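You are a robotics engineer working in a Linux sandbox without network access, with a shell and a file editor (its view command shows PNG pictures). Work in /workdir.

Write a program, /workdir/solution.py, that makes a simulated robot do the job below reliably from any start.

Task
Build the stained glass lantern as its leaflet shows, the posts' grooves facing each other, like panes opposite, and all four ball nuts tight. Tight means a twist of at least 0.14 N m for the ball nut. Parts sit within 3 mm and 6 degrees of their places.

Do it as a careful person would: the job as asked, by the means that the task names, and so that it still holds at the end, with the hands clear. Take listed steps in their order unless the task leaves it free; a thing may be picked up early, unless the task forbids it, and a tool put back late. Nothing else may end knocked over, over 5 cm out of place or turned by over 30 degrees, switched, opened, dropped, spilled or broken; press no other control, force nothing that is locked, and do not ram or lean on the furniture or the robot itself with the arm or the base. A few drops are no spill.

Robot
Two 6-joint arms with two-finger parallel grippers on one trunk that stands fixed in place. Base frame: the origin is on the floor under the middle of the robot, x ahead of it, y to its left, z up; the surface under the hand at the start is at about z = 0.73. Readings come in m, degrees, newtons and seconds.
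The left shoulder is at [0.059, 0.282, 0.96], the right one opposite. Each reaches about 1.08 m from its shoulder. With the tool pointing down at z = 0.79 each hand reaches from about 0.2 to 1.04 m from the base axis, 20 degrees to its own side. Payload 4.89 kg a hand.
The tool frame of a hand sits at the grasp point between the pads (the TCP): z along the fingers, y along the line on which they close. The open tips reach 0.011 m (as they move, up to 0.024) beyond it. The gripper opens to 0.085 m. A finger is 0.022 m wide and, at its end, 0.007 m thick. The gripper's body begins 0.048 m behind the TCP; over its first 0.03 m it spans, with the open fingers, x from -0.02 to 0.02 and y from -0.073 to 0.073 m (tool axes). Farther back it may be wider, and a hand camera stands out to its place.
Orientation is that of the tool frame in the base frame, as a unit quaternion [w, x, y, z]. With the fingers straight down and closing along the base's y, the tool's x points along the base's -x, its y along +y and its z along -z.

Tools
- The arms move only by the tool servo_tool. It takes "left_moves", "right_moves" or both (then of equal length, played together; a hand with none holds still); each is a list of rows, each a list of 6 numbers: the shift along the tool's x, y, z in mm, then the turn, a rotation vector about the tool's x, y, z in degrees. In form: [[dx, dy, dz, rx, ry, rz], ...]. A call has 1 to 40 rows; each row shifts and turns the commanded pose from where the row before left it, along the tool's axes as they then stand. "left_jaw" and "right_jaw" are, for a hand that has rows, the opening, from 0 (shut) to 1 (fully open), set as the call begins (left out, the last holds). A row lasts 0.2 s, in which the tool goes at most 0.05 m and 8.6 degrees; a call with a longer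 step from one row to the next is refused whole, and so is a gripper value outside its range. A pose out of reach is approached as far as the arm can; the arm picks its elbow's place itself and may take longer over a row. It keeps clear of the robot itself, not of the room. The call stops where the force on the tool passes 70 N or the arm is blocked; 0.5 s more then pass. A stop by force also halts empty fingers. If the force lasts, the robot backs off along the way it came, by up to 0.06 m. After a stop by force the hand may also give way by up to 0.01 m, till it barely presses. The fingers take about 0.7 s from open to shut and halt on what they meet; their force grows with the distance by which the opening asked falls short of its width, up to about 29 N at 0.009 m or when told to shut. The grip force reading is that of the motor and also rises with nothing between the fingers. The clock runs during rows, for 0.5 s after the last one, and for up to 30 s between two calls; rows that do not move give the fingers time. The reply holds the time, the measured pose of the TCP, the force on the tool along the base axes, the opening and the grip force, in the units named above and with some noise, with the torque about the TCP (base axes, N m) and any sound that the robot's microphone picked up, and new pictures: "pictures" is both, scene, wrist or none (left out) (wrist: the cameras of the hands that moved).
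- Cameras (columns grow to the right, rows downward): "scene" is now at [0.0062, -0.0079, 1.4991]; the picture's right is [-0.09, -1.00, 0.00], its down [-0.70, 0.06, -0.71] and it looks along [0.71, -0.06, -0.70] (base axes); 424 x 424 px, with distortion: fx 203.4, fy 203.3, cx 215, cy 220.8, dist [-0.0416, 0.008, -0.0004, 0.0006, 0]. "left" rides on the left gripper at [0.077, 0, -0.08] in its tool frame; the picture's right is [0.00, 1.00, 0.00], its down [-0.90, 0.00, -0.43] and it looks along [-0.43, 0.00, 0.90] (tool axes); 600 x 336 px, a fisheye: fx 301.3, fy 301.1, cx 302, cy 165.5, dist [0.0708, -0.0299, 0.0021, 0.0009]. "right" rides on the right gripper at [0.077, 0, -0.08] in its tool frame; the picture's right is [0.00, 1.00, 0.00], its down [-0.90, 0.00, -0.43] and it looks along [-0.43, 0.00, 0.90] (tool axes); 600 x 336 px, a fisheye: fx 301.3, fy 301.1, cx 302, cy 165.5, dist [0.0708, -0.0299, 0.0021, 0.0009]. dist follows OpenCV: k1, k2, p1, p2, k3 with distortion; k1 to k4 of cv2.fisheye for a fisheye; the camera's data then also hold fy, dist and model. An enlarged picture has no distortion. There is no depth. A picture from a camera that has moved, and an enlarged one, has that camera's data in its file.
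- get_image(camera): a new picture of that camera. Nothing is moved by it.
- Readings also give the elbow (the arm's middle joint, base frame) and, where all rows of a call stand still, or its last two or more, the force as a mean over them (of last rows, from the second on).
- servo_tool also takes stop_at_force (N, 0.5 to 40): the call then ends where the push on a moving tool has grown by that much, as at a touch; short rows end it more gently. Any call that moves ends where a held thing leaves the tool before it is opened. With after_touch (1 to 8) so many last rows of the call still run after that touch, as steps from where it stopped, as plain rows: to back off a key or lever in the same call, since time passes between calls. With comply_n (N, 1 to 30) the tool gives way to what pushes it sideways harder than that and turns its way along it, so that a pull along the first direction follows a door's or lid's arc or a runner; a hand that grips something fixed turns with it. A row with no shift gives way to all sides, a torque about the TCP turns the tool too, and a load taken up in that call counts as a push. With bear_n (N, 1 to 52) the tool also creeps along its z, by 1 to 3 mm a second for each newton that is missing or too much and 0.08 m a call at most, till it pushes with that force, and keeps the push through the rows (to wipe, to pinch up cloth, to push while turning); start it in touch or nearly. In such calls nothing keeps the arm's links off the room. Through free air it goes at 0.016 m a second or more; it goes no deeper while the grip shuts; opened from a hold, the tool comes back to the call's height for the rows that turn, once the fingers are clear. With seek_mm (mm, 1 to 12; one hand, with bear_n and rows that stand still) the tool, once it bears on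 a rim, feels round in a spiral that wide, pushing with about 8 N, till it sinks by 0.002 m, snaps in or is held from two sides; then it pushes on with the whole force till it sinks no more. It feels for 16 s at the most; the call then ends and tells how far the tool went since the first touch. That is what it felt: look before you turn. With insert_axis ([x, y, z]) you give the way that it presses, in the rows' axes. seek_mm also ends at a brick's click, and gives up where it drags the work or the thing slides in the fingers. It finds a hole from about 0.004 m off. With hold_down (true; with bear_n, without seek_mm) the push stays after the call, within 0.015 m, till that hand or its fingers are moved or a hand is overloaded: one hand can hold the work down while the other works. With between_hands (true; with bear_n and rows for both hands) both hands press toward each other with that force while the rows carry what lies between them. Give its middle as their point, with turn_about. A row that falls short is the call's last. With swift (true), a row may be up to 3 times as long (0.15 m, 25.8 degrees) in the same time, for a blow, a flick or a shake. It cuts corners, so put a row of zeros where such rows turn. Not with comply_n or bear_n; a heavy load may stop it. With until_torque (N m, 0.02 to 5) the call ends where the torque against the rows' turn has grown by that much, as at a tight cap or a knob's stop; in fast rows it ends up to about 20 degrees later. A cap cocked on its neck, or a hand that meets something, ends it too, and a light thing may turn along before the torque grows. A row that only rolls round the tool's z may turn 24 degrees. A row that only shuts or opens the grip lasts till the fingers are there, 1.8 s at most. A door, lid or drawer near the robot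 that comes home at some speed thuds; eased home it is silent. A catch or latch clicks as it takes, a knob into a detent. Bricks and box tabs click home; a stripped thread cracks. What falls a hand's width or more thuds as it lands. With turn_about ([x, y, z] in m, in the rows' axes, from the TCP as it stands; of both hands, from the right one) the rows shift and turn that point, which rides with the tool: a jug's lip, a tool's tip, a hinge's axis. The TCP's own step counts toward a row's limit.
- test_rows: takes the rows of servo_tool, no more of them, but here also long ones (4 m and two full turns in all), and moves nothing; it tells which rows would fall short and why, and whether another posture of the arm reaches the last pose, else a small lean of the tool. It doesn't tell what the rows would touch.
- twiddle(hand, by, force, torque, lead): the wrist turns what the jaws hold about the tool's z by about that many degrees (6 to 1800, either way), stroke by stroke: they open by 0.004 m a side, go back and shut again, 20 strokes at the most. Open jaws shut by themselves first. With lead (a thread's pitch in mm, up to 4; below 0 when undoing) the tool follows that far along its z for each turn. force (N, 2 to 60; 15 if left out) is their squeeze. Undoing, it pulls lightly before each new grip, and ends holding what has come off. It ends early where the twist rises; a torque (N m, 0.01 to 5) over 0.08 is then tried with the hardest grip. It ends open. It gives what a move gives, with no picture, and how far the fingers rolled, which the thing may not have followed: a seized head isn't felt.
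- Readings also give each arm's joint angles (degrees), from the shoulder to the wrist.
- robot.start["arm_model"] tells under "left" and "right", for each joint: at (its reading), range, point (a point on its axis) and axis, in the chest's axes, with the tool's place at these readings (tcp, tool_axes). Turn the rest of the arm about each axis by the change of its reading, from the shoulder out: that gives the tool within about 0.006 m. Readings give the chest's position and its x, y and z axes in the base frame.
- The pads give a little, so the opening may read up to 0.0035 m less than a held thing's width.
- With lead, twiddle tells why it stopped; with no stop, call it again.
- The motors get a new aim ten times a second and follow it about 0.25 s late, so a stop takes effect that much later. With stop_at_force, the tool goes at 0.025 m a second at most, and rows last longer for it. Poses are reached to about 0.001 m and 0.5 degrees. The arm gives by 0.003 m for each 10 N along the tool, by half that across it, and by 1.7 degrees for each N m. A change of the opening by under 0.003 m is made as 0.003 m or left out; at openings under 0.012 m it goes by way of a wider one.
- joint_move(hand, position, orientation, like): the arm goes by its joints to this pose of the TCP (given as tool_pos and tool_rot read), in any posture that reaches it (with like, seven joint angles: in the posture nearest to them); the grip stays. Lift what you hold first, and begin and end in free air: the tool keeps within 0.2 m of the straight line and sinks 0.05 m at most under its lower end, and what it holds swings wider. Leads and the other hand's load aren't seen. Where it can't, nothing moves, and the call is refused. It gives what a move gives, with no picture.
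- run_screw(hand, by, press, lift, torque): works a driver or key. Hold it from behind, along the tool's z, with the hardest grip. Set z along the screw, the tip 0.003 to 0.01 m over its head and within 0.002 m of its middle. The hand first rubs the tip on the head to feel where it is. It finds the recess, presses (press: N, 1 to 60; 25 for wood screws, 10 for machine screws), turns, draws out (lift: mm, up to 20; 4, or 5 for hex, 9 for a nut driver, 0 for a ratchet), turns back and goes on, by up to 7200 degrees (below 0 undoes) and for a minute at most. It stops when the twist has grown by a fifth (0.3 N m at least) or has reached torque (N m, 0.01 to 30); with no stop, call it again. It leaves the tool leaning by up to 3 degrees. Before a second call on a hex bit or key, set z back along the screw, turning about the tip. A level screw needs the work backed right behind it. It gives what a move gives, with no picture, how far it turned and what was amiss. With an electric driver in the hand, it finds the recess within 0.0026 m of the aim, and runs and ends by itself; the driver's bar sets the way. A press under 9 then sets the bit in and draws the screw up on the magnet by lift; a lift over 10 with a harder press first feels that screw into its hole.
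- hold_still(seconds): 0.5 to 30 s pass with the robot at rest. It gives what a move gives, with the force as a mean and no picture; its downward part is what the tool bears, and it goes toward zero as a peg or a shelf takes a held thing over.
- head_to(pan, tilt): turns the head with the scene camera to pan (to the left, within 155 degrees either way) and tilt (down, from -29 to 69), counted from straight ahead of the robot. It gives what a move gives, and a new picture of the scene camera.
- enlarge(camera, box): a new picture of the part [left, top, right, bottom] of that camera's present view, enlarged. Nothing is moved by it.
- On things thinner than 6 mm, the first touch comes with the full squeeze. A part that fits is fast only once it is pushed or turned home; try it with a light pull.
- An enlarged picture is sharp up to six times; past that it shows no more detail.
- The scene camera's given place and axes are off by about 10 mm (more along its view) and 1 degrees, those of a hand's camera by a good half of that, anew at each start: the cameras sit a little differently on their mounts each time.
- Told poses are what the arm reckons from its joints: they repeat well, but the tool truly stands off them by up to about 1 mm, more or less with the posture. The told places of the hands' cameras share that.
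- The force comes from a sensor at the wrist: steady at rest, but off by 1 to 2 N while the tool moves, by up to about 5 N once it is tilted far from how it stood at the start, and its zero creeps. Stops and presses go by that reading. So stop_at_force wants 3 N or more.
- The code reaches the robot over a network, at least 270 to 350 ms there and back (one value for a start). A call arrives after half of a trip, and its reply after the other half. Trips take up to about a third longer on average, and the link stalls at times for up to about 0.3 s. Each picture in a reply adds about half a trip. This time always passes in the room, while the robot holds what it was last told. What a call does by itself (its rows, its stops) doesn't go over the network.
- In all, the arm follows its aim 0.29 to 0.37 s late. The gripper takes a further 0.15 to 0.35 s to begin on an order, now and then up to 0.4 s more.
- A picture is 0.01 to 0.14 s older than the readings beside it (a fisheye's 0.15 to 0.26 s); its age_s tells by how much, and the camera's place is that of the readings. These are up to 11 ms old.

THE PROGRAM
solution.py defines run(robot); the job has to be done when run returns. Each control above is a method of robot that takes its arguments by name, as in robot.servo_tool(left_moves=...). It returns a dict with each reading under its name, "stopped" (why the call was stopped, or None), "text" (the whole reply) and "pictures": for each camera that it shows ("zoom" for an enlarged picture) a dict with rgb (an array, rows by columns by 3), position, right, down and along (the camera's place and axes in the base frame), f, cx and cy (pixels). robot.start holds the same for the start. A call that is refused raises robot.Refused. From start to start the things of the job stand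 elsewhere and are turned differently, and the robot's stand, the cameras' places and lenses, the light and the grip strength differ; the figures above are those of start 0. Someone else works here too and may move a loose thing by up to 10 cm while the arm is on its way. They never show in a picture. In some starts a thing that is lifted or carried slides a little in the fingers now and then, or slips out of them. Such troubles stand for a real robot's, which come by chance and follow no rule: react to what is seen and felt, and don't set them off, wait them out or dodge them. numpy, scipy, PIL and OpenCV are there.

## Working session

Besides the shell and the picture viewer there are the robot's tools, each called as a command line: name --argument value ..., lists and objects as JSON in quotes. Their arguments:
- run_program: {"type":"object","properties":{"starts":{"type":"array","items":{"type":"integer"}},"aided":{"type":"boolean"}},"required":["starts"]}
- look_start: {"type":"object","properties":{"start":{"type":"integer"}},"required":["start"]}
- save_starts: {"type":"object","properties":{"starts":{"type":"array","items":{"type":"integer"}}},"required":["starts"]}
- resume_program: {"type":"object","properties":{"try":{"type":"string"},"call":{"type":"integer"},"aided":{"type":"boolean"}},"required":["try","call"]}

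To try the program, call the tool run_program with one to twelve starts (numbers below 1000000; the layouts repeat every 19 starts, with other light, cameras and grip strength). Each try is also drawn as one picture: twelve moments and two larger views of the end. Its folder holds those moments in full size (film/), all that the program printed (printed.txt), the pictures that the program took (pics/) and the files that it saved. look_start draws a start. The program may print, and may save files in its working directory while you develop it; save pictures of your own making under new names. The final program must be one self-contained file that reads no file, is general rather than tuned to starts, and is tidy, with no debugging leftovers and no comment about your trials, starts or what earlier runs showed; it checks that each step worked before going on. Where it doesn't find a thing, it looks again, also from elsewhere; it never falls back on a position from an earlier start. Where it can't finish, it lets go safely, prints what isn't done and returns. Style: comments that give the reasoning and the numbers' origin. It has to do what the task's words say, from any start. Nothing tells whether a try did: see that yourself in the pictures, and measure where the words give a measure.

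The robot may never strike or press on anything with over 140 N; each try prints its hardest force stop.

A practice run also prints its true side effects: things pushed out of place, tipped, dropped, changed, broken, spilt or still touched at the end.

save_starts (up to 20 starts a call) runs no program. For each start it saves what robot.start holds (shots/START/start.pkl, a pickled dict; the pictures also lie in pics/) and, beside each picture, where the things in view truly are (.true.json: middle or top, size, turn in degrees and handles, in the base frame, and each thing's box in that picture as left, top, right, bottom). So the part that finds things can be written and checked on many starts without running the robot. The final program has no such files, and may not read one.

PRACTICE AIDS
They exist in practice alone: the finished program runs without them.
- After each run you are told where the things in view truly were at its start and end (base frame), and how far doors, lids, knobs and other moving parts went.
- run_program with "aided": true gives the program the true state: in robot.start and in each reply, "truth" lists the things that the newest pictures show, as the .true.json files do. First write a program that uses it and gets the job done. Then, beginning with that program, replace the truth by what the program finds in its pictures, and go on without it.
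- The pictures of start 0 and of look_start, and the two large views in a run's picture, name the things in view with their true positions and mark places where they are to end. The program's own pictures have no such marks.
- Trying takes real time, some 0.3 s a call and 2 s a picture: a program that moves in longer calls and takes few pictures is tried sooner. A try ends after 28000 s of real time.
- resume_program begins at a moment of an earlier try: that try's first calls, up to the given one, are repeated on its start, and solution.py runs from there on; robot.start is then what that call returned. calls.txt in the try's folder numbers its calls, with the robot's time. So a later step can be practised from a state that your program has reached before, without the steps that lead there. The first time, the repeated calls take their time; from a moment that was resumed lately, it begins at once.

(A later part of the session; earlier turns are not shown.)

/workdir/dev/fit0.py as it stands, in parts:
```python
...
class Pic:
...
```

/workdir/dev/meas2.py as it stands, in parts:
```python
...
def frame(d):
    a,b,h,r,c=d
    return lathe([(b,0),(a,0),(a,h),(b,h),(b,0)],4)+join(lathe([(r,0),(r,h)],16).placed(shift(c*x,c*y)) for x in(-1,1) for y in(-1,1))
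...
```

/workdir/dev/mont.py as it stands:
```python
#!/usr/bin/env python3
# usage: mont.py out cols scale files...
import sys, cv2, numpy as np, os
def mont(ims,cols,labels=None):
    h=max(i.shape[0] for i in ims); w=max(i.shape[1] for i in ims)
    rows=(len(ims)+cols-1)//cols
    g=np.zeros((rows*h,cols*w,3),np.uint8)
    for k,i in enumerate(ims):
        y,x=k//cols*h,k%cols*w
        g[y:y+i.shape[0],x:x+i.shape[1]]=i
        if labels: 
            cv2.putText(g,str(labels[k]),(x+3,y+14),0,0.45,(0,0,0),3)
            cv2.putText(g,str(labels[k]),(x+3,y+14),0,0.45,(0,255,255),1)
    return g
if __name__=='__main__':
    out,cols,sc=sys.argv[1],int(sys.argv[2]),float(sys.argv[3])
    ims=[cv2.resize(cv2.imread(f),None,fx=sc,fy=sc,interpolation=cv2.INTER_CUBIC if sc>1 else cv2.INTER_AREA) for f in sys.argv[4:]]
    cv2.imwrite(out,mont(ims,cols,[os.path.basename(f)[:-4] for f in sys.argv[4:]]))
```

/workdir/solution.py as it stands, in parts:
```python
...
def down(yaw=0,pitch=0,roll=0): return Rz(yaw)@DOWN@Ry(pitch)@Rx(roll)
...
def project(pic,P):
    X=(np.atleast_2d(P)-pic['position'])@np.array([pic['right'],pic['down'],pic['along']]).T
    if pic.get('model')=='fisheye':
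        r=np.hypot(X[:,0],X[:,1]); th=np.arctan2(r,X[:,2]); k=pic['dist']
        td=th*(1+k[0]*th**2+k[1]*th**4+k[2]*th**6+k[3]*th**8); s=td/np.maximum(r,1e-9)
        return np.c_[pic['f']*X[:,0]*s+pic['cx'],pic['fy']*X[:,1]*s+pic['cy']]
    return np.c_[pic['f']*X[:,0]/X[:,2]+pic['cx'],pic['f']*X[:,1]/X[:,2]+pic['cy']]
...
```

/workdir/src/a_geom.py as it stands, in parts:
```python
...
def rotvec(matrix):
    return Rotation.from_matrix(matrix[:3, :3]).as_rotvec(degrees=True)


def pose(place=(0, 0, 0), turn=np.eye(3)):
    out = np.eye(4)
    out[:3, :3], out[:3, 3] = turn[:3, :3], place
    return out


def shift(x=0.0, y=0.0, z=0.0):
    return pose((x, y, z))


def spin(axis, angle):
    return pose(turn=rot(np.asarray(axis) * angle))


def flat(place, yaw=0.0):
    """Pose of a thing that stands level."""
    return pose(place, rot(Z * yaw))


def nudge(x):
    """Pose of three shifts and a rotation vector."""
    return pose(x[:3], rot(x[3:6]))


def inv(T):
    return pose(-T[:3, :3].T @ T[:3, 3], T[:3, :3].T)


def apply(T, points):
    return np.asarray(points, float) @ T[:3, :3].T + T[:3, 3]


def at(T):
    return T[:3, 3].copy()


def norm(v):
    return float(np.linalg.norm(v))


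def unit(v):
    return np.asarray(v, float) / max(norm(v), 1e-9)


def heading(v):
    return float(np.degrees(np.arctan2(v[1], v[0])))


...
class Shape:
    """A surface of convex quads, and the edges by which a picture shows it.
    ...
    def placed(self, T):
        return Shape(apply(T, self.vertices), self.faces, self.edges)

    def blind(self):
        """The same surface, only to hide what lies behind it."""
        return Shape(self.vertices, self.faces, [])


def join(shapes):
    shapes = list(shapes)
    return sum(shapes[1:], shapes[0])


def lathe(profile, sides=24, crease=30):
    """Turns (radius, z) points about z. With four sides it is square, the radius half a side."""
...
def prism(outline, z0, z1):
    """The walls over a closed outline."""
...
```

View /workdir/view/a.png

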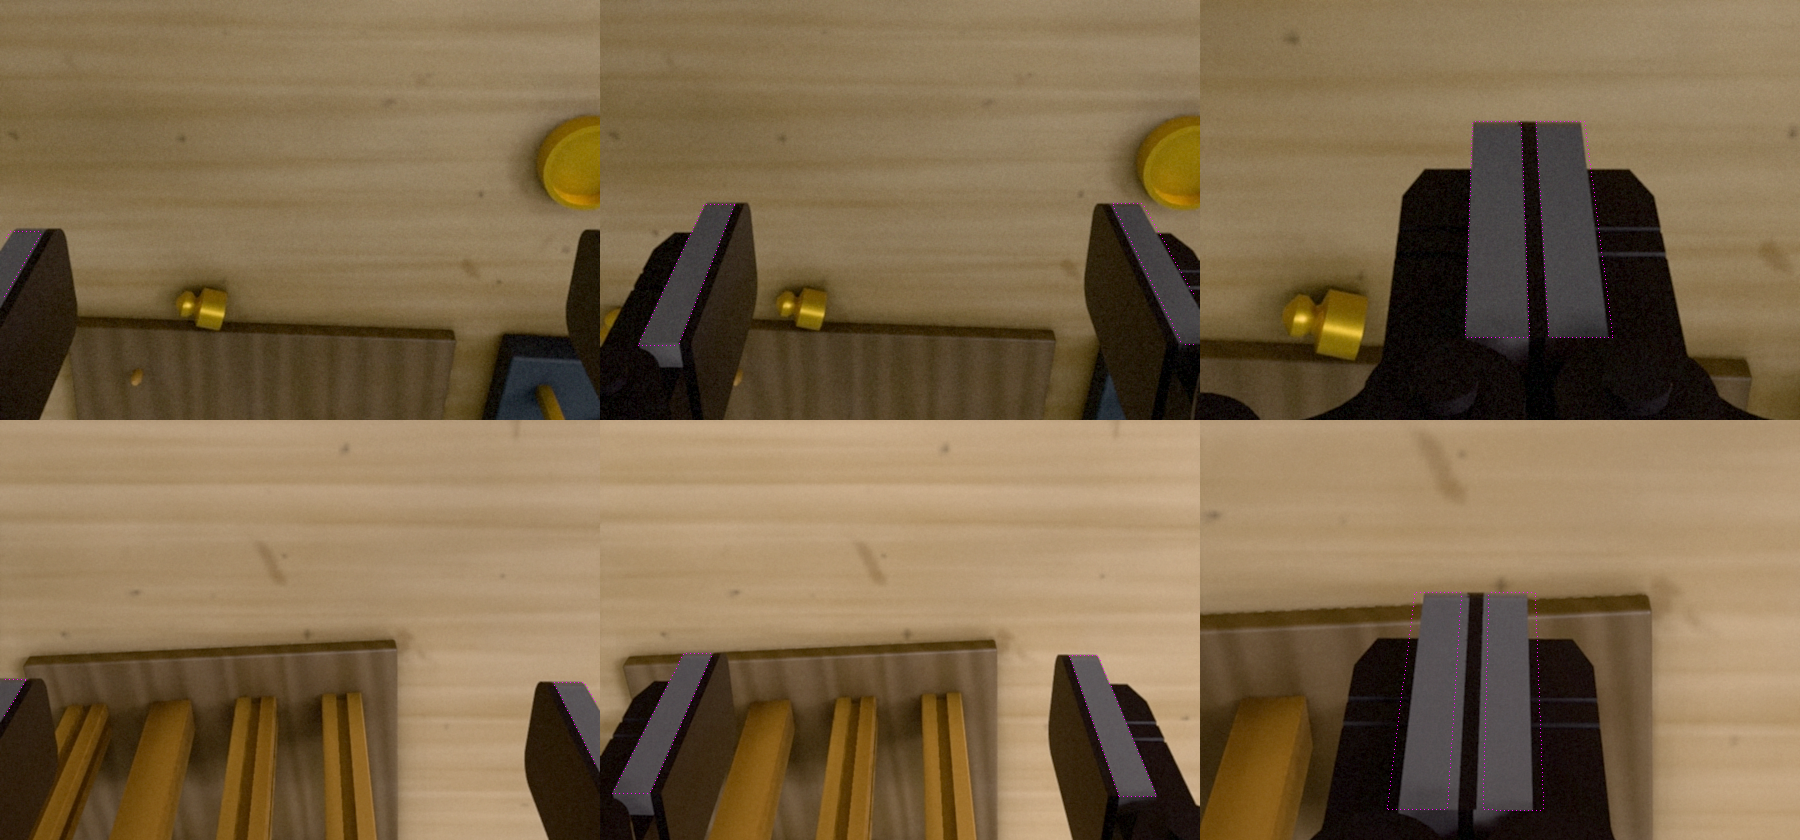

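```bash
cd /workdir; cat > dev/meas4.py <<'EOF'
from fit0 import *
np.set_printoptions(precision=2,suppress=True,linewidth=170)
L=pickle.load(open('/workdir/runs/004_start0/log.pkl','rb'))
a=np.radians(25.5); M0=pose((77,0,-80.2),np.array([[0,-np.cos(a),-np.sin(a)],[1,0,0],[0,-np.sin(a),np.cos(a)]]))
for k in list(range(0,24))+list(range(36,58)):
    p=L[k]; T=pose(p['tool'][0]*1000,p['tool'][1]); T2=Pic(p).told@inv(M0)
    print(k,p['tag'],at(T2)-at(T),rotvec(T2[:3,:3]@T[:3,:3].T),'| cam',at(Pic(p).told)-at(T@M0))
for s in range(8):
    d=pickle.load(open(f'/workdir/shots/{s}/start.pkl','rb'))
    for h in('left','right'):
        q=d[h+'_tool_rot']; T=pose(np.array(d[h+'_tool_pos'])*1000,Rotation.from_quat(q[1:]+q[:1]).as_matrix()); T2=Pic(d['pictures'][h]).told@inv(M0)
        print(s,h,at(T2)-at(T),rotvec(T2[:3,:3]@T[:3,:3].T), np.array(d['arm_model'][h]['tcp'])*1000+[0,0,960]-at(T))
EOF
cd dev; python3 meas4.py
```

```text
0 base [-0.51 -0.    0.4 ] [-0.   -0.04  0.04] | cam [-0.56 -0.06  0.35]
1 base [-0.52 -0.18 -0.12] [-0.01 -0.   -0.05] | cam [-0.57 -0.11 -0.12]
2 base [-0.22  0.01  0.  ] [-0.01 -0.07 -0.07] | cam [-0.41  0.01  0.01]
3 base [-0.62 -0.19  0.06] [-0.12 -0.05 -0.01] | cam [-0.7  -0.03  0.22]
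4 base [-0.38  0.1  -0.25] [-0.08 -0.03  0.06] | cam [-0.4   0.28 -0.19]
5 base [-0.48 -0.07  0.18] [-0.08 -0.07 -0.06] | cam [-0.65  0.06  0.24]
6 base [-0.51 -0.23 -0.02] [-0.15  0.05  0.04] | cam [-0.41 -0.13  0.22]
7 base [-0.41 -0.23  0.16] [-0.04 -0.05  0.04] | cam [-0.46 -0.26  0.07]
8 base [-0.58 -0.01  0.43] [-0.12 -0.06 -0.09] | cam [-0.67  0.29  0.37]
9 base [-0.44 -0.24  0.44] [ 0.   -0.09  0.07] | cam [-0.63 -0.31  0.36]
10 base [-0.59 -0.34  0.44] [-0.03 -0.05  0.03] | cam [-0.7 -0.3  0.4]
11 base [-0.42  0.07  0.1 ] [-0.08  0.    0.01] | cam [-0.42  0.21  0.02]
12 base [-0.68  0.05 -0.01] [-0.05 -0.05 -0.02] | cam [-0.73  0.14 -0.11]
13 base [-0.38 -0.07  0.01] [-0.09 -0.04 -0.  ] | cam [-0.44  0.06 -0.05]
14 jaw [-0.55 -0.16  0.16] [-0.11 -0.01 -0.06] | cam [-0.56  0.07  0.15]
15 jaw [-0.65 -0.16  0.15] [-0.11 -0.01 -0.06] | cam [-0.66  0.07  0.15]
16 jaw [-0.65 -0.16  0.15] [-0.11 -0.01 -0.06] | cam [-0.66  0.07  0.15]
17 jaw [-0.65 -0.16  0.16] [-0.11 -0.01 -0.06] | cam [-0.66  0.07  0.15]
18 frame [-0.67 -0.45 -0.04] [-0.03 -0.11 -0.07] | cam [-0.86 -0.32 -0.17]
19 frame [-0.72 -0.06 -0.07] [-0.06 -0.07  0.  ] | cam [-0.81  0.03  0.02]
20 frame [-0.44  0.19 -0.14] [-0.09 -0.09  0.02] | cam [-0.44  0.24  0.03]
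21 nut [-0.59  0.13  0.02] [-0.12 -0.03 -0.03] | cam [-0.67  0.2   0.25]
22 nut [-0.52 -0.38 -0.25] [-0.03 -0.   -0.06] | cam [-0.57 -0.33 -0.22]
23 nut [-0.55 -0.04  0.15] [-0.17  0.05 -0.08] | cam [-0.48  0.3   0.21]
36 base [-0.32 -0.2  -0.12] [-0.11 -0.06  0.04] | cam [-0.4 -0.1 -0.2]
37 base [-0.13 -0.33  0.  ] [-0.08 -0.07 -0.04] | cam [-0.2  -0.18 -0.14]
38 base [-0.43 -0.29 -0.02] [0.03 0.01 0.01] | cam [-0.43 -0.34  0.03]
39 base [-0.15 -0.26  0.2 ] [-0.03 -0.   -0.02] | cam [-0.13 -0.23  0.17]
40 base [ 0.03 -0.48 -0.16] [ 0.06 -0.06 -0.04] | cam [-0.06 -0.61 -0.09]
41 base [-0.23  0.09 -0.06] [-0.01 -0.   -0.01] | cam [-0.23  0.11 -0.07]
42 base [-0.1  -0.57 -0.09] [0.05 0.   0.01] | cam [-0.11 -0.64 -0.03]
43 base [-0.12 -0.38  0.05] [-0.11 -0.05 -0.03] | cam [-0.17 -0.22 -0.03]
44 base [ 0.16 -0.26  0.06] [-0.08 -0.08  0.02] | cam [ 0.03 -0.15 -0.03]
45 base [-0.2  -0.43 -0.11] [ 0.01 -0.04  0.09] | cam [-0.16 -0.53 -0.16]
46 base [-0.21 -0.39  0.01] [-0.01 -0.    0.02] | cam [-0.18 -0.37  0.02]
47 base [-0.17 -0.37 -0.13] [-0.03 -0.07  0.03] | cam [-0.26 -0.33 -0.1 ]
48 base [-0.16 -0.07  0.14] [-0.04 -0.03  0.09] | cam [-0.11 -0.1   0.16]
49 base [-0.09 -0.62  0.31] [-0.04 -0.04  0.02] | cam [-0.14 -0.59  0.25]
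50 jaw [-0.19 -0.36  0.11] [-0.07 -0.08  0.1 ] | cam [-0.3 -0.4 -0. ]
51 jaw [-0.1  -0.28  0.1 ] [-0.08 -0.07  0.1 ] | cam [-0.2 -0.3 -0. ]
52 jaw [-0.21 -0.29  0.09] [-0.09 -0.07  0.1 ] | cam [-0.3 -0.3 -0. ]
53 jaw [-0.11 -0.3   0.09] [-0.1  -0.07  0.1 ] | cam [-0.2 -0.3 -0. ]
54 post [-0.22 -0.57 -0.02] [-0.1  -0.06  0.  ] | cam [-0.3  -0.43 -0.1 ]
55 post [-0.05 -0.28  0.34] [-0.03 -0.07 -0.04] | cam [-0.17 -0.19  0.27]
56 post [-0.05 -0.38  0.16] [-0.1  -0.03  0.05] | cam [-0.15 -0.27  0.02]
57 post [-0.   -0.81 -0.1 ] [ 0.02 -0.01  0.05] | cam [-0.09 -0.84 -0.07]
0 left [ 0.11 -0.38  0.3 ] [-0.08 -0.08  0.02] [-0.1 -0.2  0.2]
0 right [-0.53 -0.    0.08] [-0.11 -0.02  0.04] [ 0.1  0.2 -0.2]
1 left [-0.36  0.09  0.04] [-0.07  0.04 -0.01] [-0.1 -0.1  0.1]
1 right [0.14 0.69 0.24] [-0.08  0.08 -0.  ] [0.  0.1 0.1]
2 left [ 0.19  0.87 -0.31] [0.11 0.05 0.05] [ 0.2 -0.1  0. ]
2 right [0.52 0.5  0.02] [ 0.1  -0.01  0.01] [-0.2 -0.3 -0.1]
3 left [-0.05 -0.22 -0.44] [ 0.02  0.18 -0.04] [ 0.   0.1 -0.1]
3 right [-0.01 -0.73  0.1 ] [ 0.02  0.15 -0.04] [ 0.1 -0.1  0.1]
4 left [-0.05 -0.29 -0.15] [-0.02  0.04 -0.09] [ 0.1  0.1 -0.2]
4 right [-0.3  -0.61  0.01] [-0.01  0.07 -0.07] [ 0.2  0.  -0.1]
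5 left [-0.37 -0.15  0.23] [ 0.02 -0.02  0.09] [ 0.  -0.1  0. ]
5 right [-0.36  0.46  0.43] [ 0.06 -0.1   0.06] [0.1 0.  0.2]
6 left [ 0.2   0.24 -0.1 ] [-0.06  0.04 -0.02] [ 0.1 -0.1  0. ]
6 right [ 0.76 -0.06 -0.15] [-0.03  0.    0.08] [ 0.  -0.3 -0.1]
7 left [-0.22  0.24 -0.01] [ 0.09 -0.03 -0.07] [-0.3 -0.1  0. ]
7 right [0.35 0.64 0.05] [0.08 0.08 0.02] [-0.1 -0.1 -0.2]
```

```bash
cd /workdir
cat > src/b_parts.py <<'EOF'

# ---------------------------------------------------------------- the kit
# The sizes were measured on the parts. Each part has its origin in the middle of its underside.

TABLE = 730.0           # as the task gives it; the cameras measure the last millimetres
BOARD = 10.0            # the two boards on which the kit is laid out
PLATE = 20.0            # top of the base plate
ROD_AT, ROD_TOP = 45.1, 150.0
POST_H, PANE_H, PANE_W, PANE_T, FRAME_H = 110.0, 108.0, 77.0, 3.6, 8.0
FRAME_Z = PLATE + POST_H
NUT_Z = FRAME_Z + FRAME_H
ROOF_PLUG = 6.0
CORNERS = [(1, 1), (-1, 1), (-1, -1), (1, -1)]

ROD = (lathe([(3.45, PLATE), (3.45, 127), (2.9, 130.5)], 4)
       + lathe([(2.95, 130.5), (2.95, 148.5), (2.0, ROD_TOP), (0, ROD_TOP)], 12))
RODS = [ROD.placed(shift(ROD_AT * x, ROD_AT * y)) for x, y in CORNERS]
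BASE = (lathe([(66, 0), (66, PLATE), (0, PLATE)], 4) + join(RODS)
        + lathe([(27.45, PLATE), (27.45, PLATE + 4.5), (23.55, PLATE + 4.5), (23.55, PLATE)]))
DISH = lathe([(0, 0), (23.1, 0), (23.1, 11.3), (20.05, 11.3), (20.05, 2.2), (0, 2.2)])
LIGHT = lathe([(0, 0), (19.1, 0), (19.1, 14.5), (0, 14.5)])
NUT = lathe([(2.6, 0), (10.05, 0), (10.05, 12.1), (7, 12.1), (3.9, 15), (5.8, 17), (6.55, 21.2),
             (3, 24.2), (0, 25)], 16, 25)
# A post has a square bore, and grooves in its faces toward +x and +y.
POST = (prism([(-10, -10), (10, -10), (10, -2.85), (5.55, -2.85), (5.55, 2.85), (10, 2.85), (10, 10),
               (2.85, 10), (2.85, 5.55), (-2.85, 5.55), (-2.85, 10), (-10, 10)], 0, POST_H)
        + lathe([(3.85, 0), (3.85, POST_H)], 4)
        + join(box(*r, 0, POST_H).blind() for r in [(-10, -3.9, -10, 10), (-3.9, 10, -10, -3.9), (3.9, 5.5, -3.9, 5.5),
                                                    (-3.9, 3.9, 3.9, 5.5), (2.9, 10, 2.9, 10)]))
FRAME = (lathe([(31, 0), (59, 0), (59, FRAME_H), (31, FRAME_H), (31, 0)], 4)
         + join(lathe([(3.5, 0), (3.5, FRAME_H)], 12).placed(shift(ROD_AT * x, ROD_AT * y)) for x, y in CORNERS))
ROOF = (lathe([(30, 0), (30, ROOF_PLUG), (35.05, ROOF_PLUG), (35.05, 8.7), (0, 8.7)], 4)
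        + lathe([(31, 8.7), (8, 32)], 4).blind() + lathe([(10.05, 32), (10.05, 34.1), (0, 34.1)], 4)
        + lathe([(0, 40.2), (8.95, 40.2), (8.95, 51.7), (0, 51.7)], 16))
TRAY = box(-135, 135, -104.5, 104.5, 0, BOARD)


def make_pane():
    """Glass in the x-z plane with a round lead along each of its four edges."""
    r = PANE_T / 2
    x, z = PANE_W / 2 - r, PANE_H - r

    def lead(length):
        return lathe([(0, -r), (0.7 * r, -0.7 * r), (r, 0), (r, length), (0.7 * r, length + 0.7 * r),
                      (0, length + r)], 8, 60)
    return (join(lead(z - r).placed(shift(s * x, 0, r)) for s in (-1, 1))
            + join(lead(2 * x).placed(shift(-x, 0, h) @ spin(Y, 90)) for h in (r, z))
            + box(-x, x, -0.8, 0.8, r, z).blind())


PANE = make_pane()


# ---------------------------------------------------------------- the gripper
# The told mount of a hand camera, in the tool frame. The true one is found at each start.
MOUNT = pose((77, 0, -80.2), rot(Y * -25.5) @ rot(Z * 90))
PAD = 11.0              # half a finger's width


def tip_z(opening):
    """How far the finger tips reach beyond the TCP: they swing on links 57.5 mm long."""
    return np.sqrt(57.5 ** 2 - (opening / 2 - 5.7) ** 2) - 33.6


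def pad_sides(opening):
    """The grey sides of the two pads, which face the camera."""
    t = tip_z(opening)
    sides = []
    for s in (-1, 1):
        near, far = s * (opening / 2 + 1.5), s * (opening / 2 + 6.6)
        corners = [(11.3, near, t - 37.6), (11.3, far, t - 37.6), (11.3, far, t - 3.8), (11.3, near, t - 3.8)]
        sides.append(Shape(corners, [(0, 1, 2, 3)], [(k, (k + 1) % 4, -1, -1) for k in range(4)]))
    return join(sides)


def finger_cover(opening):
    """What the fingers and their links hide from the camera."""
    t, half = tip_z(opening), opening / 2
    return join(box(-x, x, s * (half + near), s * (half + far), t - back, t - front).blind()
                for s in (-1, 1) for x, near, far, front, back in
                [(11.6, 0.2, 7.5, -0.3, 38), (8, 7, 19, 8, 38), (20, 0, 36, 37, 70), (20, -half, 40, 72, 90)])


def hand_balls(opening):
    """The gripper and its camera as balls (x, y, z, radius) in the tool frame."""
    t, half = tip_z(opening), opening / 2
    knuckle = np.array([55 + 0.083 * opening, -64 - 0.27 * opening])
    side = [(x, half + 3.5, t - 3.5 - 6 * k, 3.5) for x in (-7.5, -2.5, 2.5, 7.5) for k in range(6)]
    side += [(x, half + y, t - 0.5, 0.5) for x in (-10, 10) for y in (0.5, 6.5)]
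    side += [(0, half + 9.5, t - 16, 7.5), (0, half + 11, t - 27, 8.5)]
    for x in (-9, 9):
        for k in np.linspace(0, 1, 4):
            side.append((x, *((1 - k) * np.array([half + 10, t - 45]) + k * np.array([15, -77])), 10.5))
            side.append((x, *((1 - k) * np.array([half + 23, t - 50]) + k * knuckle), 10.5))
    side += [(0, 26, -88, 22), (-42, 8, -100, 20), (83, 14, -93, 20)]
    side = np.array(side)
    middle = [(0, 0, -85, 22), (55, 0, -107, 13), (83, 0, -93, 20)] + [(0, 0, z, 41) for z in (-125, -160, -195)]
    return np.vstack([side, side * [1, -1, 1, 1], middle])

EOF
cat > src/c_vision.py <<'EOF'

# ---------------------------------------------------------------- fitting shapes to pictures

class Picture:
    """An enlarged (so undistorted) picture, with the pose of the tool that carried the camera."""

    def __init__(self, data, tool=None, opening=0.0, mount=MOUNT):
        self.rgb, self.f, self.middle = data['rgb'], data['f'], np.array([data['cx'], data['cy']])
        axes = Rotation.from_matrix(np.array([data['right'], data['down'], data['along']]).T).as_matrix()
        self.told = pose(np.array(data['position']) * 1000, axes)
        self.tool, self.opening, self.mount = tool, opening, mount
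        # Logarithms make an edge equally strong in light and in shadow; the 25 tames dark grain.
        self.logs = np.log(cv2.GaussianBlur(self.rgb.astype(np.float32), (0, 0), 0.8) + 25)

    @property
    def camera(self):
        return self.told if self.tool is None else self.tool @ self.mount

    def pixels(self, points):
        """Pixels of points in the camera's frame."""
        return points[:, :2] / np.maximum(points[:, 2:], 1) * self.f + self.middle

    def project(self, points):
        return self.pixels(apply(inv(self.camera), np.reshape(points, (-1, 3))))

    def holds(self, uv, margin=4):
        height, width = self.rgb.shape[:2]
        return ((uv > margin) & (uv < [width - 1 - margin, height - 1 - margin])).all(-1)

    def on_level(self, uv, z):
        """Where the rays through these pixels meet the level plane at z."""
        uv = np.reshape(uv, (-1, 2))
        rays = np.c_[(uv - self.middle) / self.f, np.ones(len(uv))] @ self.camera[:3, :3].T
        return at(self.camera) + rays * ((z - self.camera[2, 3]) / rays[:, 2:])

    def cover(self):
        """The hand's own fingers, in the base frame."""
        return finger_cover(self.opening).placed(self.tool) if self.tool is not None else Shape(np.zeros((0, 3)), [], [])


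def hidden(points, shape):
    """Which points lie behind the shape; both in the camera's frame."""
    quads = shape.vertices[shape.faces]
    normals = np.cross(quads[:, 2] - quads[:, 0], quads[:, 3] - quads[:, 1])
    offsets = (normals * quads[:, 0]).sum(1)
    share = offsets / (points @ normals.T + 1e-12)
    hit = (share > 0) & (share < 1 - 0.8 / np.linalg.norm(points, axis=1, keepdims=True))
    for k in range(4):
        hit &= points @ (np.cross(quads[:, k], quads[:, (k + 1) % 4]) * np.sign(offsets)[:, None]).T >= 0
    return hit.any(1)


def edge_points(picture, shape, spacing):
    """Evenly spaced visible points on the edges of a shape that is given in the camera's frame."""
    V, quads, edges = shape.vertices, shape.vertices[shape.faces], shape.edges
    facing = (np.cross(quads[:, 2] - quads[:, 0], quads[:, 3] - quads[:, 1]) * quads[:, 0]).sum(1) > 0
    edges = edges[((edges[:, 2] < 0) | (facing[edges[:, 2]] != facing[edges[:, 3]])) & (V[edges[:, :2], 2] > 15).all(1)]
    along = picture.pixels(V[edges[:, 1]]) - picture.pixels(V[edges[:, 0]])
    lengths = np.linalg.norm(along, axis=1)
    ends = np.r_[0, np.cumsum(np.minimum(lengths, 1500))]
    marks = np.arange(spacing / 2, ends[-1], spacing)
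    k = np.searchsorted(ends, marks, 'right') - 1
    i, j, t = edges[k, 0], edges[k, 1], (marks - ends[k]) / (ends[k + 1] - ends[k])
    t = (t * V[i, 2] / (t * V[i, 2] + (1 - t) * V[j, 2]))[:, None]
    points = V[i] * (1 - t) + V[j] * t
    uv = picture.pixels(points)
    ok = picture.holds(uv)
    ok[ok] = ~hidden(points[ok], shape)
    return i[ok], j[ok], t[ok], uv[ok], (along[k] / lengths[k, None])[ok]


def edges_near(picture, uv, tangents, reach):
    """Offsets and strengths (0 to 1) of the four strongest parallel edges within reach of each point."""
    normals, steps = tangents[:, ::-1] * [-1, 1], np.arange(-reach - 2, reach + 3)
    lines = []
    for side in (-2, 0, 2):
        grid = (uv[:, None] + normals[:, None] * steps[:, None] + tangents[:, None] * side).astype(np.float32)
        lines.append(cv2.remap(picture.logs, grid[..., 0], grid[..., 1], cv2.INTER_LINEAR,
                               borderMode=cv2.BORDER_REPLICATE))
    mean = sum(lines) / 3
    slope = (np.linalg.norm(mean[:, 2:] - mean[:, :-2], axis=2) / 2
             - np.linalg.norm(lines[2] - lines[0], axis=2)[:, 1:-1] / 4)
    left, mid, right = slope[:, :-2], slope[:, 1:-1], slope[:, 2:]
    peaks = np.where((mid >= left) & (mid > right), np.maximum(mid - 0.008, 0), 0)     # 0.008 is grain
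    offsets = steps[2:-2] + np.clip((left - right) / np.minimum(2 * (left + right - 2 * mid), -1e-9), -0.5, 0.5)
    best = np.argsort(-peaks, 1)[:, :4]
    peaks = np.take_along_axis(peaks, best, 1)
    return normals, np.take_along_axis(offsets, best, 1), peaks / (peaks + 0.04)


def fit(pictures, scene, spread, reaches, start=None, spacing=5):
    """Finds the parameters x at which the edges of scene(x) lie on edges of the pictures.

    scene(x) gives one shape for each picture, in its camera's frame; spread says how far from 0
    each parameter may be. Each model point is drawn softly to the edges near it, less and less far.
    Returns x and, for each picture, the share of the points that ended on an edge.
    """
    spread = np.asarray(spread, float)
    x = np.zeros(len(spread)) if start is None else np.array(start, float)
    quality = np.zeros(len(pictures))
    for reach in reaches:
        moved = [scene(x + 0.01 * step) for step in np.eye(len(x))]
        rows = []
        for n, (picture, shape) in enumerate(zip(pictures, scene(x))):
            i, j, t, uv, tangents = edge_points(picture, shape, spacing)
            if len(i) >= 12:
                normals, offsets, strengths = edges_near(picture, uv, tangents, reach)
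                slopes = [((picture.pixels(m[n].vertices[i] * (1 - t) + m[n].vertices[j] * t) - uv) * normals).sum(1)
                          for m in moved]
                rows.append((np.transpose(slopes) / 0.01, offsets, strengths, np.full(len(i), n)))
        if not rows:
            return x, np.zeros(len(pictures))
        J, offsets, strengths, owner = (np.concatenate(part) for part in zip(*rows))
        dx = np.zeros(len(x))
        for sigma in np.geomspace(reach / 2, max(reach / 8, 0.8), 12):
            pull = strengths * np.exp(-0.5 * ((offsets - (J @ dx)[:, None]) / sigma) ** 2)
            pull /= pull.sum(1, keepdims=True) + 0.3
            weight = 0.25 / sigma ** 2          # neighbouring points err alike, so four count as one
            dx = np.linalg.solve(J.T @ (J * pull.sum(1, keepdims=True)) * weight + np.diag(spread ** -2),
                                 J.T @ (pull * offsets).sum(1) * weight - x / spread ** 2)
        x = x + dx
        near = ((np.abs(offsets - (J @ dx)[:, None]) < 1.6) * strengths).max(1)
        quality = np.array([np.minimum(near[owner == n] * 4, 1).mean() if (owner == n).any() else 0.0
                            for n in range(len(pictures))])
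    return x, quality


def fit_pose(pictures, shape, guess, spread, reaches=(16, 8, 4, 3), pivot=(0, 0, 0), others=None, spacing=5):
    """Pose of one shape near a guess. spread: shifts along and turns about the base frame's axes,
    which pass through the shape's point pivot. others: a shape that may stand in front of it."""
    centre = shift(*apply(guess, pivot))
    rest = inv(centre) @ guess
    cameras = [inv(p.camera) for p in pictures]
    covers = [(p.cover() if others is None else p.cover() + others.blind()).placed(c) for p, c in zip(pictures, cameras)]

    def scene(x):
        return [shape.placed(c @ centre @ nudge(x) @ rest) + cover for c, cover in zip(cameras, covers)]
    x, quality = fit(pictures, scene, np.maximum(spread, 1e-3), reaches, spacing=spacing)
    return centre @ nudge(x) @ rest, float(quality.min())

EOF
cat > src/d_arm.py <<'EOF'

# ---------------------------------------------------------------- room and arm

class Trouble(Exception):
    """A step did not work; the text says why."""


class Room:
    """What the arms must keep clear of, as named lists of boxes (pose of the middle, half sizes)."""

    def __init__(self):
        self.things = {
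            'table': [(shift(700, 0, TABLE - 100), (1000, 1500, 100))],
            'trunk': [(shift(0, 0, 700), (165, 520, 120)), (shift(-30, 0, 1200), (80, 70, 400))]}

    def put(self, name, T, boxes):
        """Boxes are (x0, x1, y0, y1, z0, z1) in the frame T."""
        self.things[name] = [(T @ shift(*np.reshape(b, (3, 2)).mean(1)), np.ptp(np.reshape(b, (3, 2)), axis=1) / 2)
                             for b in boxes]

    def remove(self, name):
        self.things.pop(name, None)

    def gaps(self, balls, without=(), only=None):
        """For each ball, how far it stays from the nearest thing."""
        boxes = [b for name, part in self.things.items() for b in part
                 if name not in without and (only is None or name in only)]
        if not boxes:
            return np.full(len(balls), 1e3)
        poses, halves = np.array([b[0] for b in boxes]), np.array([b[1] for b in boxes])
        out = np.abs((balls[None, :, :3] - poses[:, None, :3, 3]) @ poses[:, :3, :3]) - halves[:, None]
        return (np.linalg.norm(np.maximum(out, 0), axis=2) + np.minimum(out.max(2), 0)).min(0) - balls[:, 3]


def hand_pose(place, yaw, pitch=0.0):
    """Fingers down. At yaw 0 the camera is on the robot's side; pitch above 0 raises the camera."""
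    return pose(place, rot(Z * yaw) @ rot(Y * (180 + pitch)))


def moved_balls(T, balls):
    return np.c_[apply(T, balls[:, :3]), balls[:, 3]]


class Arm:
    """The kinematics of one arm in its usual, elbow-up posture. The lengths are those of arm_model."""
    UPPER, FORE, SIDE, WRIST, HAND = 425.0, 392.0, 133.3, 100.0, 242.0

    def __init__(self, side, start):
        self.sign = 1 if side == 'right' else -1
        self.foot = (np.array(start['chest position']) + start['arm_model'][side]['point'][0]) * 1000

    def joints(self, T):
        """(heading, shoulder, elbow, wrist pitch, wrist tilt, roll) for a tool pose, or None."""
        z = T[:3, 2]
        wrist = at(T) - self.HAND * z - self.foot
        radius = np.hypot(wrist[0], wrist[1])
        if radius < self.SIDE + 60:
            return None
        turn = heading(wrist) - self.sign * np.degrees(np.arcsin(self.SIDE / radius))
        R = rot(Z * turn)
        across = R[:, 1]
        link = unit(np.cross(z, across))
        end = (wrist - self.WRIST * link) @ R
        cosine = (end[0] ** 2 + end[2] ** 2 - self.UPPER ** 2 - self.FORE ** 2) / (2 * self.UPPER * self.FORE)
        if abs(cosine) > 1:
            return None
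        elbow = np.arccos(cosine)
        shoulder = np.arctan2(end[0], end[2]) - np.arctan2(self.FORE * np.sin(elbow), self.UPPER + self.FORE * cosine)
        pitch, tilt = np.arctan2(-link[2], link @ R[:, 0]), np.arcsin(np.clip(z @ across, -1, 1))
        roll = np.arctan2(np.cross(-link, T[:3, 0]) @ z, -link @ T[:3, 0])
        return np.r_[turn, np.degrees([shoulder, elbow, pitch, tilt, roll])]

    def chain(self, q):
        """Tool pose, and the places of the elbow and the three wrist joints."""
        R = rot(Z * q[0])
        elbow = self.foot + R @ rot(Y * q[1]) @ Z * self.UPPER
        first = elbow + R @ rot(Y * (q[1] + q[2])) @ Z * self.FORE
        second = first + R[:, 1] * self.sign * self.SIDE
        R = R @ rot(Y * q[3])
        third = second + R[:, 0] * self.WRIST
        R = R @ rot(X * q[4]) @ rot(Y * 180) @ rot(Z * q[5])
        return pose(third + R[:, 2] * self.HAND, R), np.array([elbow, first, second, third])

    @staticmethod
    def allowed(q):
        """Within the joint ranges of arm_model, and clear of the stretched arm and the wrist's dead point."""
        return (q is not None and -85 < q[1] < 105 and 14 < q[2] < 158 and -55 < q[1] + q[2] - q[3] < 260
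                and abs(q[4]) < 68 and abs(q[5]) < 170)

    def balls(self, q):
        """Forearm and wrist as balls. The housing at the forearm's end stands out by 70 mm."""
        elbow, first, second, third = self.chain(q)[1]
        return np.array([(*elbow, 80), *((*(elbow + (first - elbow) * k), 48) for k in (0.3, 0.5, 0.7, 0.85)),
                         (*first, 72), (*(first + second) / 2, 48), (*second, 62), (*third, 62)])

EOF
cat > src/e_hand.py <<'EOF'

class Hand:
    """One arm with its gripper and camera: readings, pictures and checked moves."""

    def __init__(self, robot, side, room):
        self.robot, self.side, self.room = robot, side, room
        self.arm = Arm(side, robot.start)
        self.lens = {k: v for k, v in robot.start['pictures'][side].items() if k != 'rgb'}
        self.mount = MOUNT
        self.load = np.zeros((0, 4))        # what the hand carries, as balls in the tool frame
        self.slips = []                     # the camera's told place less the one that the readings give
        self.read(robot.start)
        self.aim = self.pose                # the commanded pose, from which the next rows start

    def read(self, reply):
        w, x, y, z = reply[self.side + '_tool_rot']
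        self.pose = pose(np.array(reply[self.side + '_tool_pos']) * 1000, Rotation.from_quat([x, y, z, w]).as_matrix())
        self.force = np.array(reply[self.side + '_force'], float)
        self.torque = np.array(reply[self.side + '_ft_torque'], float)
        self.opening = reply[self.side + '_grip_width'] * 1000
        self.stopped, self.text = reply['stopped'], reply['text']

    # ---- moving

    def play(self, poses, opening=None, **options):
        """Runs through these tool poses, one row each; returns why it stopped, or None."""
        if opening is not None:
            options[self.side + '_jaw'] = float(np.clip(opening / 85, 0, 1))
        for first in range(0, len(poses), 40):
            part = poses[first:first + 40]
            steps = [inv(a) @ b for a, b in zip([self.aim] + part, part)]
            rows = [np.round([*at(s), *rotvec(s)], 4).tolist() for s in steps]
            self.read(self.robot.servo_tool(**{self.side + '_moves': rows}, **options))
            # After a stop, and where the tool has found its own way, the robot aims at where it is.
            self.aim = self.pose if self.stopped or 'bear_n' in options else part[-1]
            if self.stopped:
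                return self.stopped
        return None

    def steps_to(self, goal, step=35.0, turn=7.0, start=None):
        start = self.aim if start is None else start
        way, angle = at(goal) - at(start), rotvec(inv(start) @ goal)
        count = max(int(np.ceil(max(norm(way) / step, norm(angle) / turn))), 1)
        return [pose(at(start) + way * k / count, start[:3, :3] @ rot(angle * k / count)) for k in range(1, count + 1)]

    def line(self, goal, step=35.0, turn=7.0, rest=0, **options):
        return self.play(self.steps_to(goal, step, turn) + [goal] * rest, **options)

    def rest(self, rows=3, **options):
        return self.play([self.aim] * rows, **options)

    # ---- looking

    def box_round(self, points, margin=1.15):
        """The box of the fisheye picture that holds these points; no enlargement is sharp past six times."""
        seen = apply(inv(self.pose @ self.mount), np.reshape(points, (-1, 3)))
        radius = np.hypot(seen[:, 0], seen[:, 1])
        angle = np.arctan2(radius, seen[:, 2])
        bent = angle * np.polyval(np.r_[self.lens['dist'][::-1], 1], angle ** 2)
        uv = seen[:, :2] * (self.lens['f'] * bent / np.maximum(radius, 1e-6))[:, None] + [self.lens['cx'], self.lens['cy']]
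        half = np.clip(np.ptp(uv, axis=0).max() / 2 * margin, 50, 168)
        middle = np.clip((uv.min(0) + uv.max(0)) / 2, half, np.array([600, 336]) - half)
        return [int(round(v)) for v in (*(middle - half), *(middle + half))]

    def picture(self, box):
        picture = Picture(self.robot.enlarge(camera=self.side, box=box)['pictures']['zoom'], None, self.opening, self.mount)
        # The camera's told pose is finer than the readings but stands off them by a nearly fixed amount.
        tool = picture.told @ inv(MOUNT)
        self.slips.append(np.r_[at(tool) - at(self.pose), rotvec(tool[:3, :3] @ self.pose[:3, :3].T)])
        slip = np.median(self.slips[-9:], axis=0)
        picture.tool = pose(at(tool) - slip[:3], rot(-slip[3:]) @ tool[:3, :3])
        return picture

EOF
cat > dev/build.sh <<'EOF'
#!/bin/bash
# usage: build.sh [extra files]  -> solution.py
cd /workdir; cat src/[a-y]_*.py "$@" > solution.py
EOF
chmod +x dev/build.sh
cat > dev/t1.py <<'EOF'
np.set_printoptions(precision=2,suppress=True,linewidth=170)
def run(robot):
    room=Room(); h=Hand(robot,'right',room); l=Hand(robot,'left',room)
    for a in (h,l):
        q=a.arm.joints(a.pose); print(q,robot.start[a.side+'_joint angles'],a.arm.chain(q)[0]-a.pose)
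    def rep(t,g): print(t,at(h.pose)-at(g),rotvec(h.pose[:3,:3]@g[:3,:3].T),h.force,h.opening,h.stopped or '')
    for g in (hand_pose((600,-200,950),30),hand_pose((700,-100,980),-40,20),hand_pose((500,-250,850),80)):
        h.line(g); rep('move',g)
        for k in range(3): h.rest(2); rep(' rest',g)
        for k in range(3):
            h.line(pose(at(h.aim)+at(g)-at(h.pose),g[:3,:3]@h.pose[:3,:3].T@h.aim[:3,:3]),rest=2); rep(' fix',g)
        for k in range(4):
            g=shift(z=-5)@g; h.line(shift(z=-5)@h.aim,step=1); rep(' down',g)
        g=shift(z=-40)@g; h.line(shift(z=-40)@h.aim,step=4); rep(' down40',g)
        for k in range(3):
            g=shift(x=.3)@g; h.line(shift(x=.3)@h.aim,step=1,rest=1); rep(' x.3',g)
    # touch the table
    h.line(hand_pose((480,-250,765),0),opening=20,rest=3)
    h.line(hand_pose((480,-250,745),0),step=1,stop_at_force=4); print(h.text)
    h.rest(3); print(at(h.pose),h.force)
    h.line(shift(z=5)@h.aim); print(at(h.pose),h.force)
    h.line(shift(z=-15)@h.aim,step=.5,stop_at_force=3); print(at(h.pose),h.force,h.stopped)
    h.line(shift(z=1)@h.aim,rest=3); print(at(h.pose),h.force)
    h.line(shift(z=5)@h.aim,rest=3); print(at(h.pose),h.force)
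    # weigh and drag the base by a rod
    h.line(hand_pose((480,-250,950),0))
    B=flat((716.2,-32.4,730),-4.1); rod=apply(B,(-45,-45,0))
    h.line(hand_pose(rod+(0,0,200),-4.1),opening=30,rest=3)
    h.line(hand_pose(rod+(0,0,110),-4.1),step=10,rest=3); f0=h.force; print(h.force,h.torque,h.stopped)
    h.rest(6,opening=0); print('shut',h.opening,h.force,h.torque,at(h.pose))
    for k in range(4):
        h.line(shift(z=3)@h.aim,step=1,rest=3); print('lift',h.opening,h.force,h.torque,at(h.pose))
    h.line(shift(x=-150)@h.aim,step=10,rest=3); print('carry',h.opening,h.force,h.torque,at(h.pose),h.stopped)
    h.robot.enlarge(camera='scene',box=[170,190,260,280])
    h.line(shift(z=-12)@h.aim,step=1,rest=3); print('set',h.opening,h.force,h.torque,at(h.pose))
    h.rest(5,opening=30)
    h.line(shift(z=90)@h.aim)
EOF
dev/build.sh dev/t1.py
```

```text
(no output)
```

run_program --starts '[0]'

```text
start 0: the program ran to its end; ended at 136 s after 65 calls; force stops 0; side effects: none; picture: runs/006_start0/film.png
truly, at the start (base frame, m): lantern base middle [0.717, -0.031, 0.805], turned -94.0 degrees; candle dish middle [0.539, -0.066, 0.736], turned 128.0 degrees; tea light middle [0.866, 0.027, 0.738], turned -75.0 degrees; grooved corner post middle [0.602, 0.22, 0.795], turned -177.0 degrees; grooved corner post middle [0.604, 0.176, 0.795], turned 93.0 degrees; grooved corner post middle [0.607, 0.132, 0.795], turned -87.0 degrees; grooved corner post middle [0.609, 0.088, 0.795], turned 93.0 degrees; tulip pane middle [0.732, 0.229, 0.794], turned -177.0 degrees; diamond pane middle [0.739, 0.097, 0.794], turned -177.0 degrees; tulip pane middle [0.734, 0.185, 0.794], turned -177.0 degrees; diamond pane middle [0.736, 0.141, 0.794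], turned -177.0 degrees; top frame middle [0.84, -0.194, 0.756], turned 87.0 degrees; lantern roof middle [0.698, -0.445, 0.756], turned -158.0 degrees; ball nut middle [0.623, -0.256, 0.74], turned 161.0 degrees; ball nut middle [0.921, -0.243, 0.74], turned -114.0 degrees; ball nut middle [0.921, -0.089, 0.74], turned -9.0 degrees
truly, at the end (base frame, m): lantern base middle [0.563, -0.029, 0.812], turned -94.0 degrees; candle dish middle [0.516, -0.067, 0.736], turned 132.0 degrees; tea light middle [0.866, 0.027, 0.738], turned -75.0 degrees; grooved corner post middle [0.602, 0.22, 0.795], turned -177.0 degrees; grooved corner post middle [0.604, 0.176, 0.795], turned 93.0 degrees; grooved corner post middle [0.607, 0.132, 0.795], turned -87.0 degrees; grooved corner post middle [0.609, 0.088, 0.795], turned 93.0 degrees; tulip pane middle [0.732, 0.229, 0.794], turned -177.0 degrees; diamond pane middle [0.739, 0.097, 0.794], turned -177.0 degrees; tulip pane middle [0.734, 0.185, 0.794], turned -177.0 degrees; diamond pane middle [0.736, 0.141, 0.794], turned -177.0 degrees; top frame middle [0.84, -0.194, 0.756], turned 87.0 degrees; lantern roof middle [0.698, -0.445, 0.756], turned -158.0 degrees; ball nut middle [0.623, -0.256, 0.74], turned 161.0 degrees; ball nut middle [0.921, -0.243, 0.74], turned -114.0 degrees; ball nut middle [0.921, -0.089, 0.74], turned -9.0 degrees
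.07  0.09  0.1 ] [ 0.   0.2 -0.1] 85.3 
 fix [ 0.2  0.  -0.5] [-0.07  0.09  0.1 ] [-0.4  0.2 -0.2] 85.3 
 fix [0.2 0.  0. ] [ 0.29 -0.35 -0.3 ] [ 0.1  0.4 -0.1] 85.3 
 down [ 0.7  0.2 -0.1] [ 0.29 -0.35 -0.3 ] [ 0.4  0.  -0.1] 85.3 
 down [ 0.4  0.2 -0.2] [ 0.29 -0.35 -0.3 ] [-0.1 -0.2  0.3] 85.3 
 down [ 1.   0.1 -0.2] [ 0.29 -0.35 -0.3 ] [0.1 0.2 0.2] 85.3 
 down [ 0.8  0.1 -0.5] [ 0.29 -0.35 -0.3 ] [0.  0.3 0.2] 85.3 
 down40 [ 1.1  0.1 -0.2] [ 0.22 -0.26 -0.3 ] [-0.1  0.1  0.6] 85.3 
 x.3 [ 0.8  0.1 -0.1] [ 0.29 -0.35 -0.3 ] [0.  0.2 0.4] 85.3 
 x.3 [ 0.5  0.1 -0.1] [ 0.29 -0.35 -0.3 ] [-0.1  0.1  0.2] 85.3 
 x.3 [ 0.2  0.1 -0.1] [ 0.29 -0.35 -0.3 ] [-0.1  0.1  0.3] 85.3 
time: 90.4
left_tool_pos: [0.6038, 0.2821, 1.0398]
left_tool_rot: [0.0, 0.0, 1.0, 0.0]
left_force: [-0.3, 0.3, -0.1]
left_ft_torque: [-0.02, -0.03, -0.01]
left_grip_width: 0.0853
left_gripper_force: 0.1
left_joint angles: [0.4, 8.8, 0.0, 95.7, 104.5, 90.0, 0.4]
left_elbow: [0.1251, 0.413, 1.3801]
right_tool_pos: [0.4807, -0.2484, 0.7534]
right_tool_rot: [0.003, 0.0, 1.0, 0.0]
right_force: [0.0, 0.0, 0.5]
right_ft_torque: [0.0, -0.01, 0.02]
right_grip_width: 0.0203
right_gripper_force: 0.1
right_joint angles: [5.1, 23.3, 0.0, 131.8, 155.3, 90.1, 5.1]
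right_elbow: [0.227, -0.398, 1.35]
right joints allow a turn about the tool's z of: [170.0, -180.0]
chest position: [-0.0001, -0.0, 0.9601]
chest axes: [[1.0, 0.0, 0.0], [0.0, 1.0, 0.0], [0.0, 0.0, 1.0]]
head pan, tilt: [-4.9, 44.5]
stopped in row 15 (right hand): the force on the tool changed by as much as was asked; the commanded pose now lies on the row's line, as far along as the tool got
[ 480.7 -248.4  753.4] [ 0.1 -0.1  0.5]
[ 480.8 -248.5  758.6] [0.  0.2 0. ]
[ 480.7 -248.3  753.4] [0.1 0.4 0.7] stopped in row 13 (right hand): the force on the tool changed by as much as was asked; the commanded pose now lies on the row's line, as far along as the tool got
[ 480.8 -248.2  754.5] [0.1 0.  0.1]
[ 480.9 -248.5  759.9] [-0.5 -0.2  0.2]
[ 0.1  0.3 -0.3] [-0.06  0.03  0.01] None
shut 6.8 [ 0.2  2.4 -0.4] [-0.02 -0.04  0.02] [668.  -74.  839.3]
lift 6.8 [ 1.2  1.6 -8.1] [-0.08  0.04  0.03] [668.2 -73.6 839.8]
lift 6.8 [ 0.3  0.8 -8.5] [-0.16  0.01 -0.01] [668.7 -74.  842.8]
lift 6.8 [ 0.3  0.4 -8.5] [-0.28  0.1  -0.05] [668.5 -74.  845.7]
lift 6.8 [ 0.4  0.7 -8.8] [-0.31  0.07 -0.05] [668.8 -74.2 848.1]
carry 7.3 [ 1.7  0.4 -6.5] [-0.32  0.03 -0.08] [518.5 -73.7 852.8] None
set 7.3 [-1.3 -0.9 19.9] [-0.47  0.03 -0.01] [518.4 -73.5 851.9]
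```

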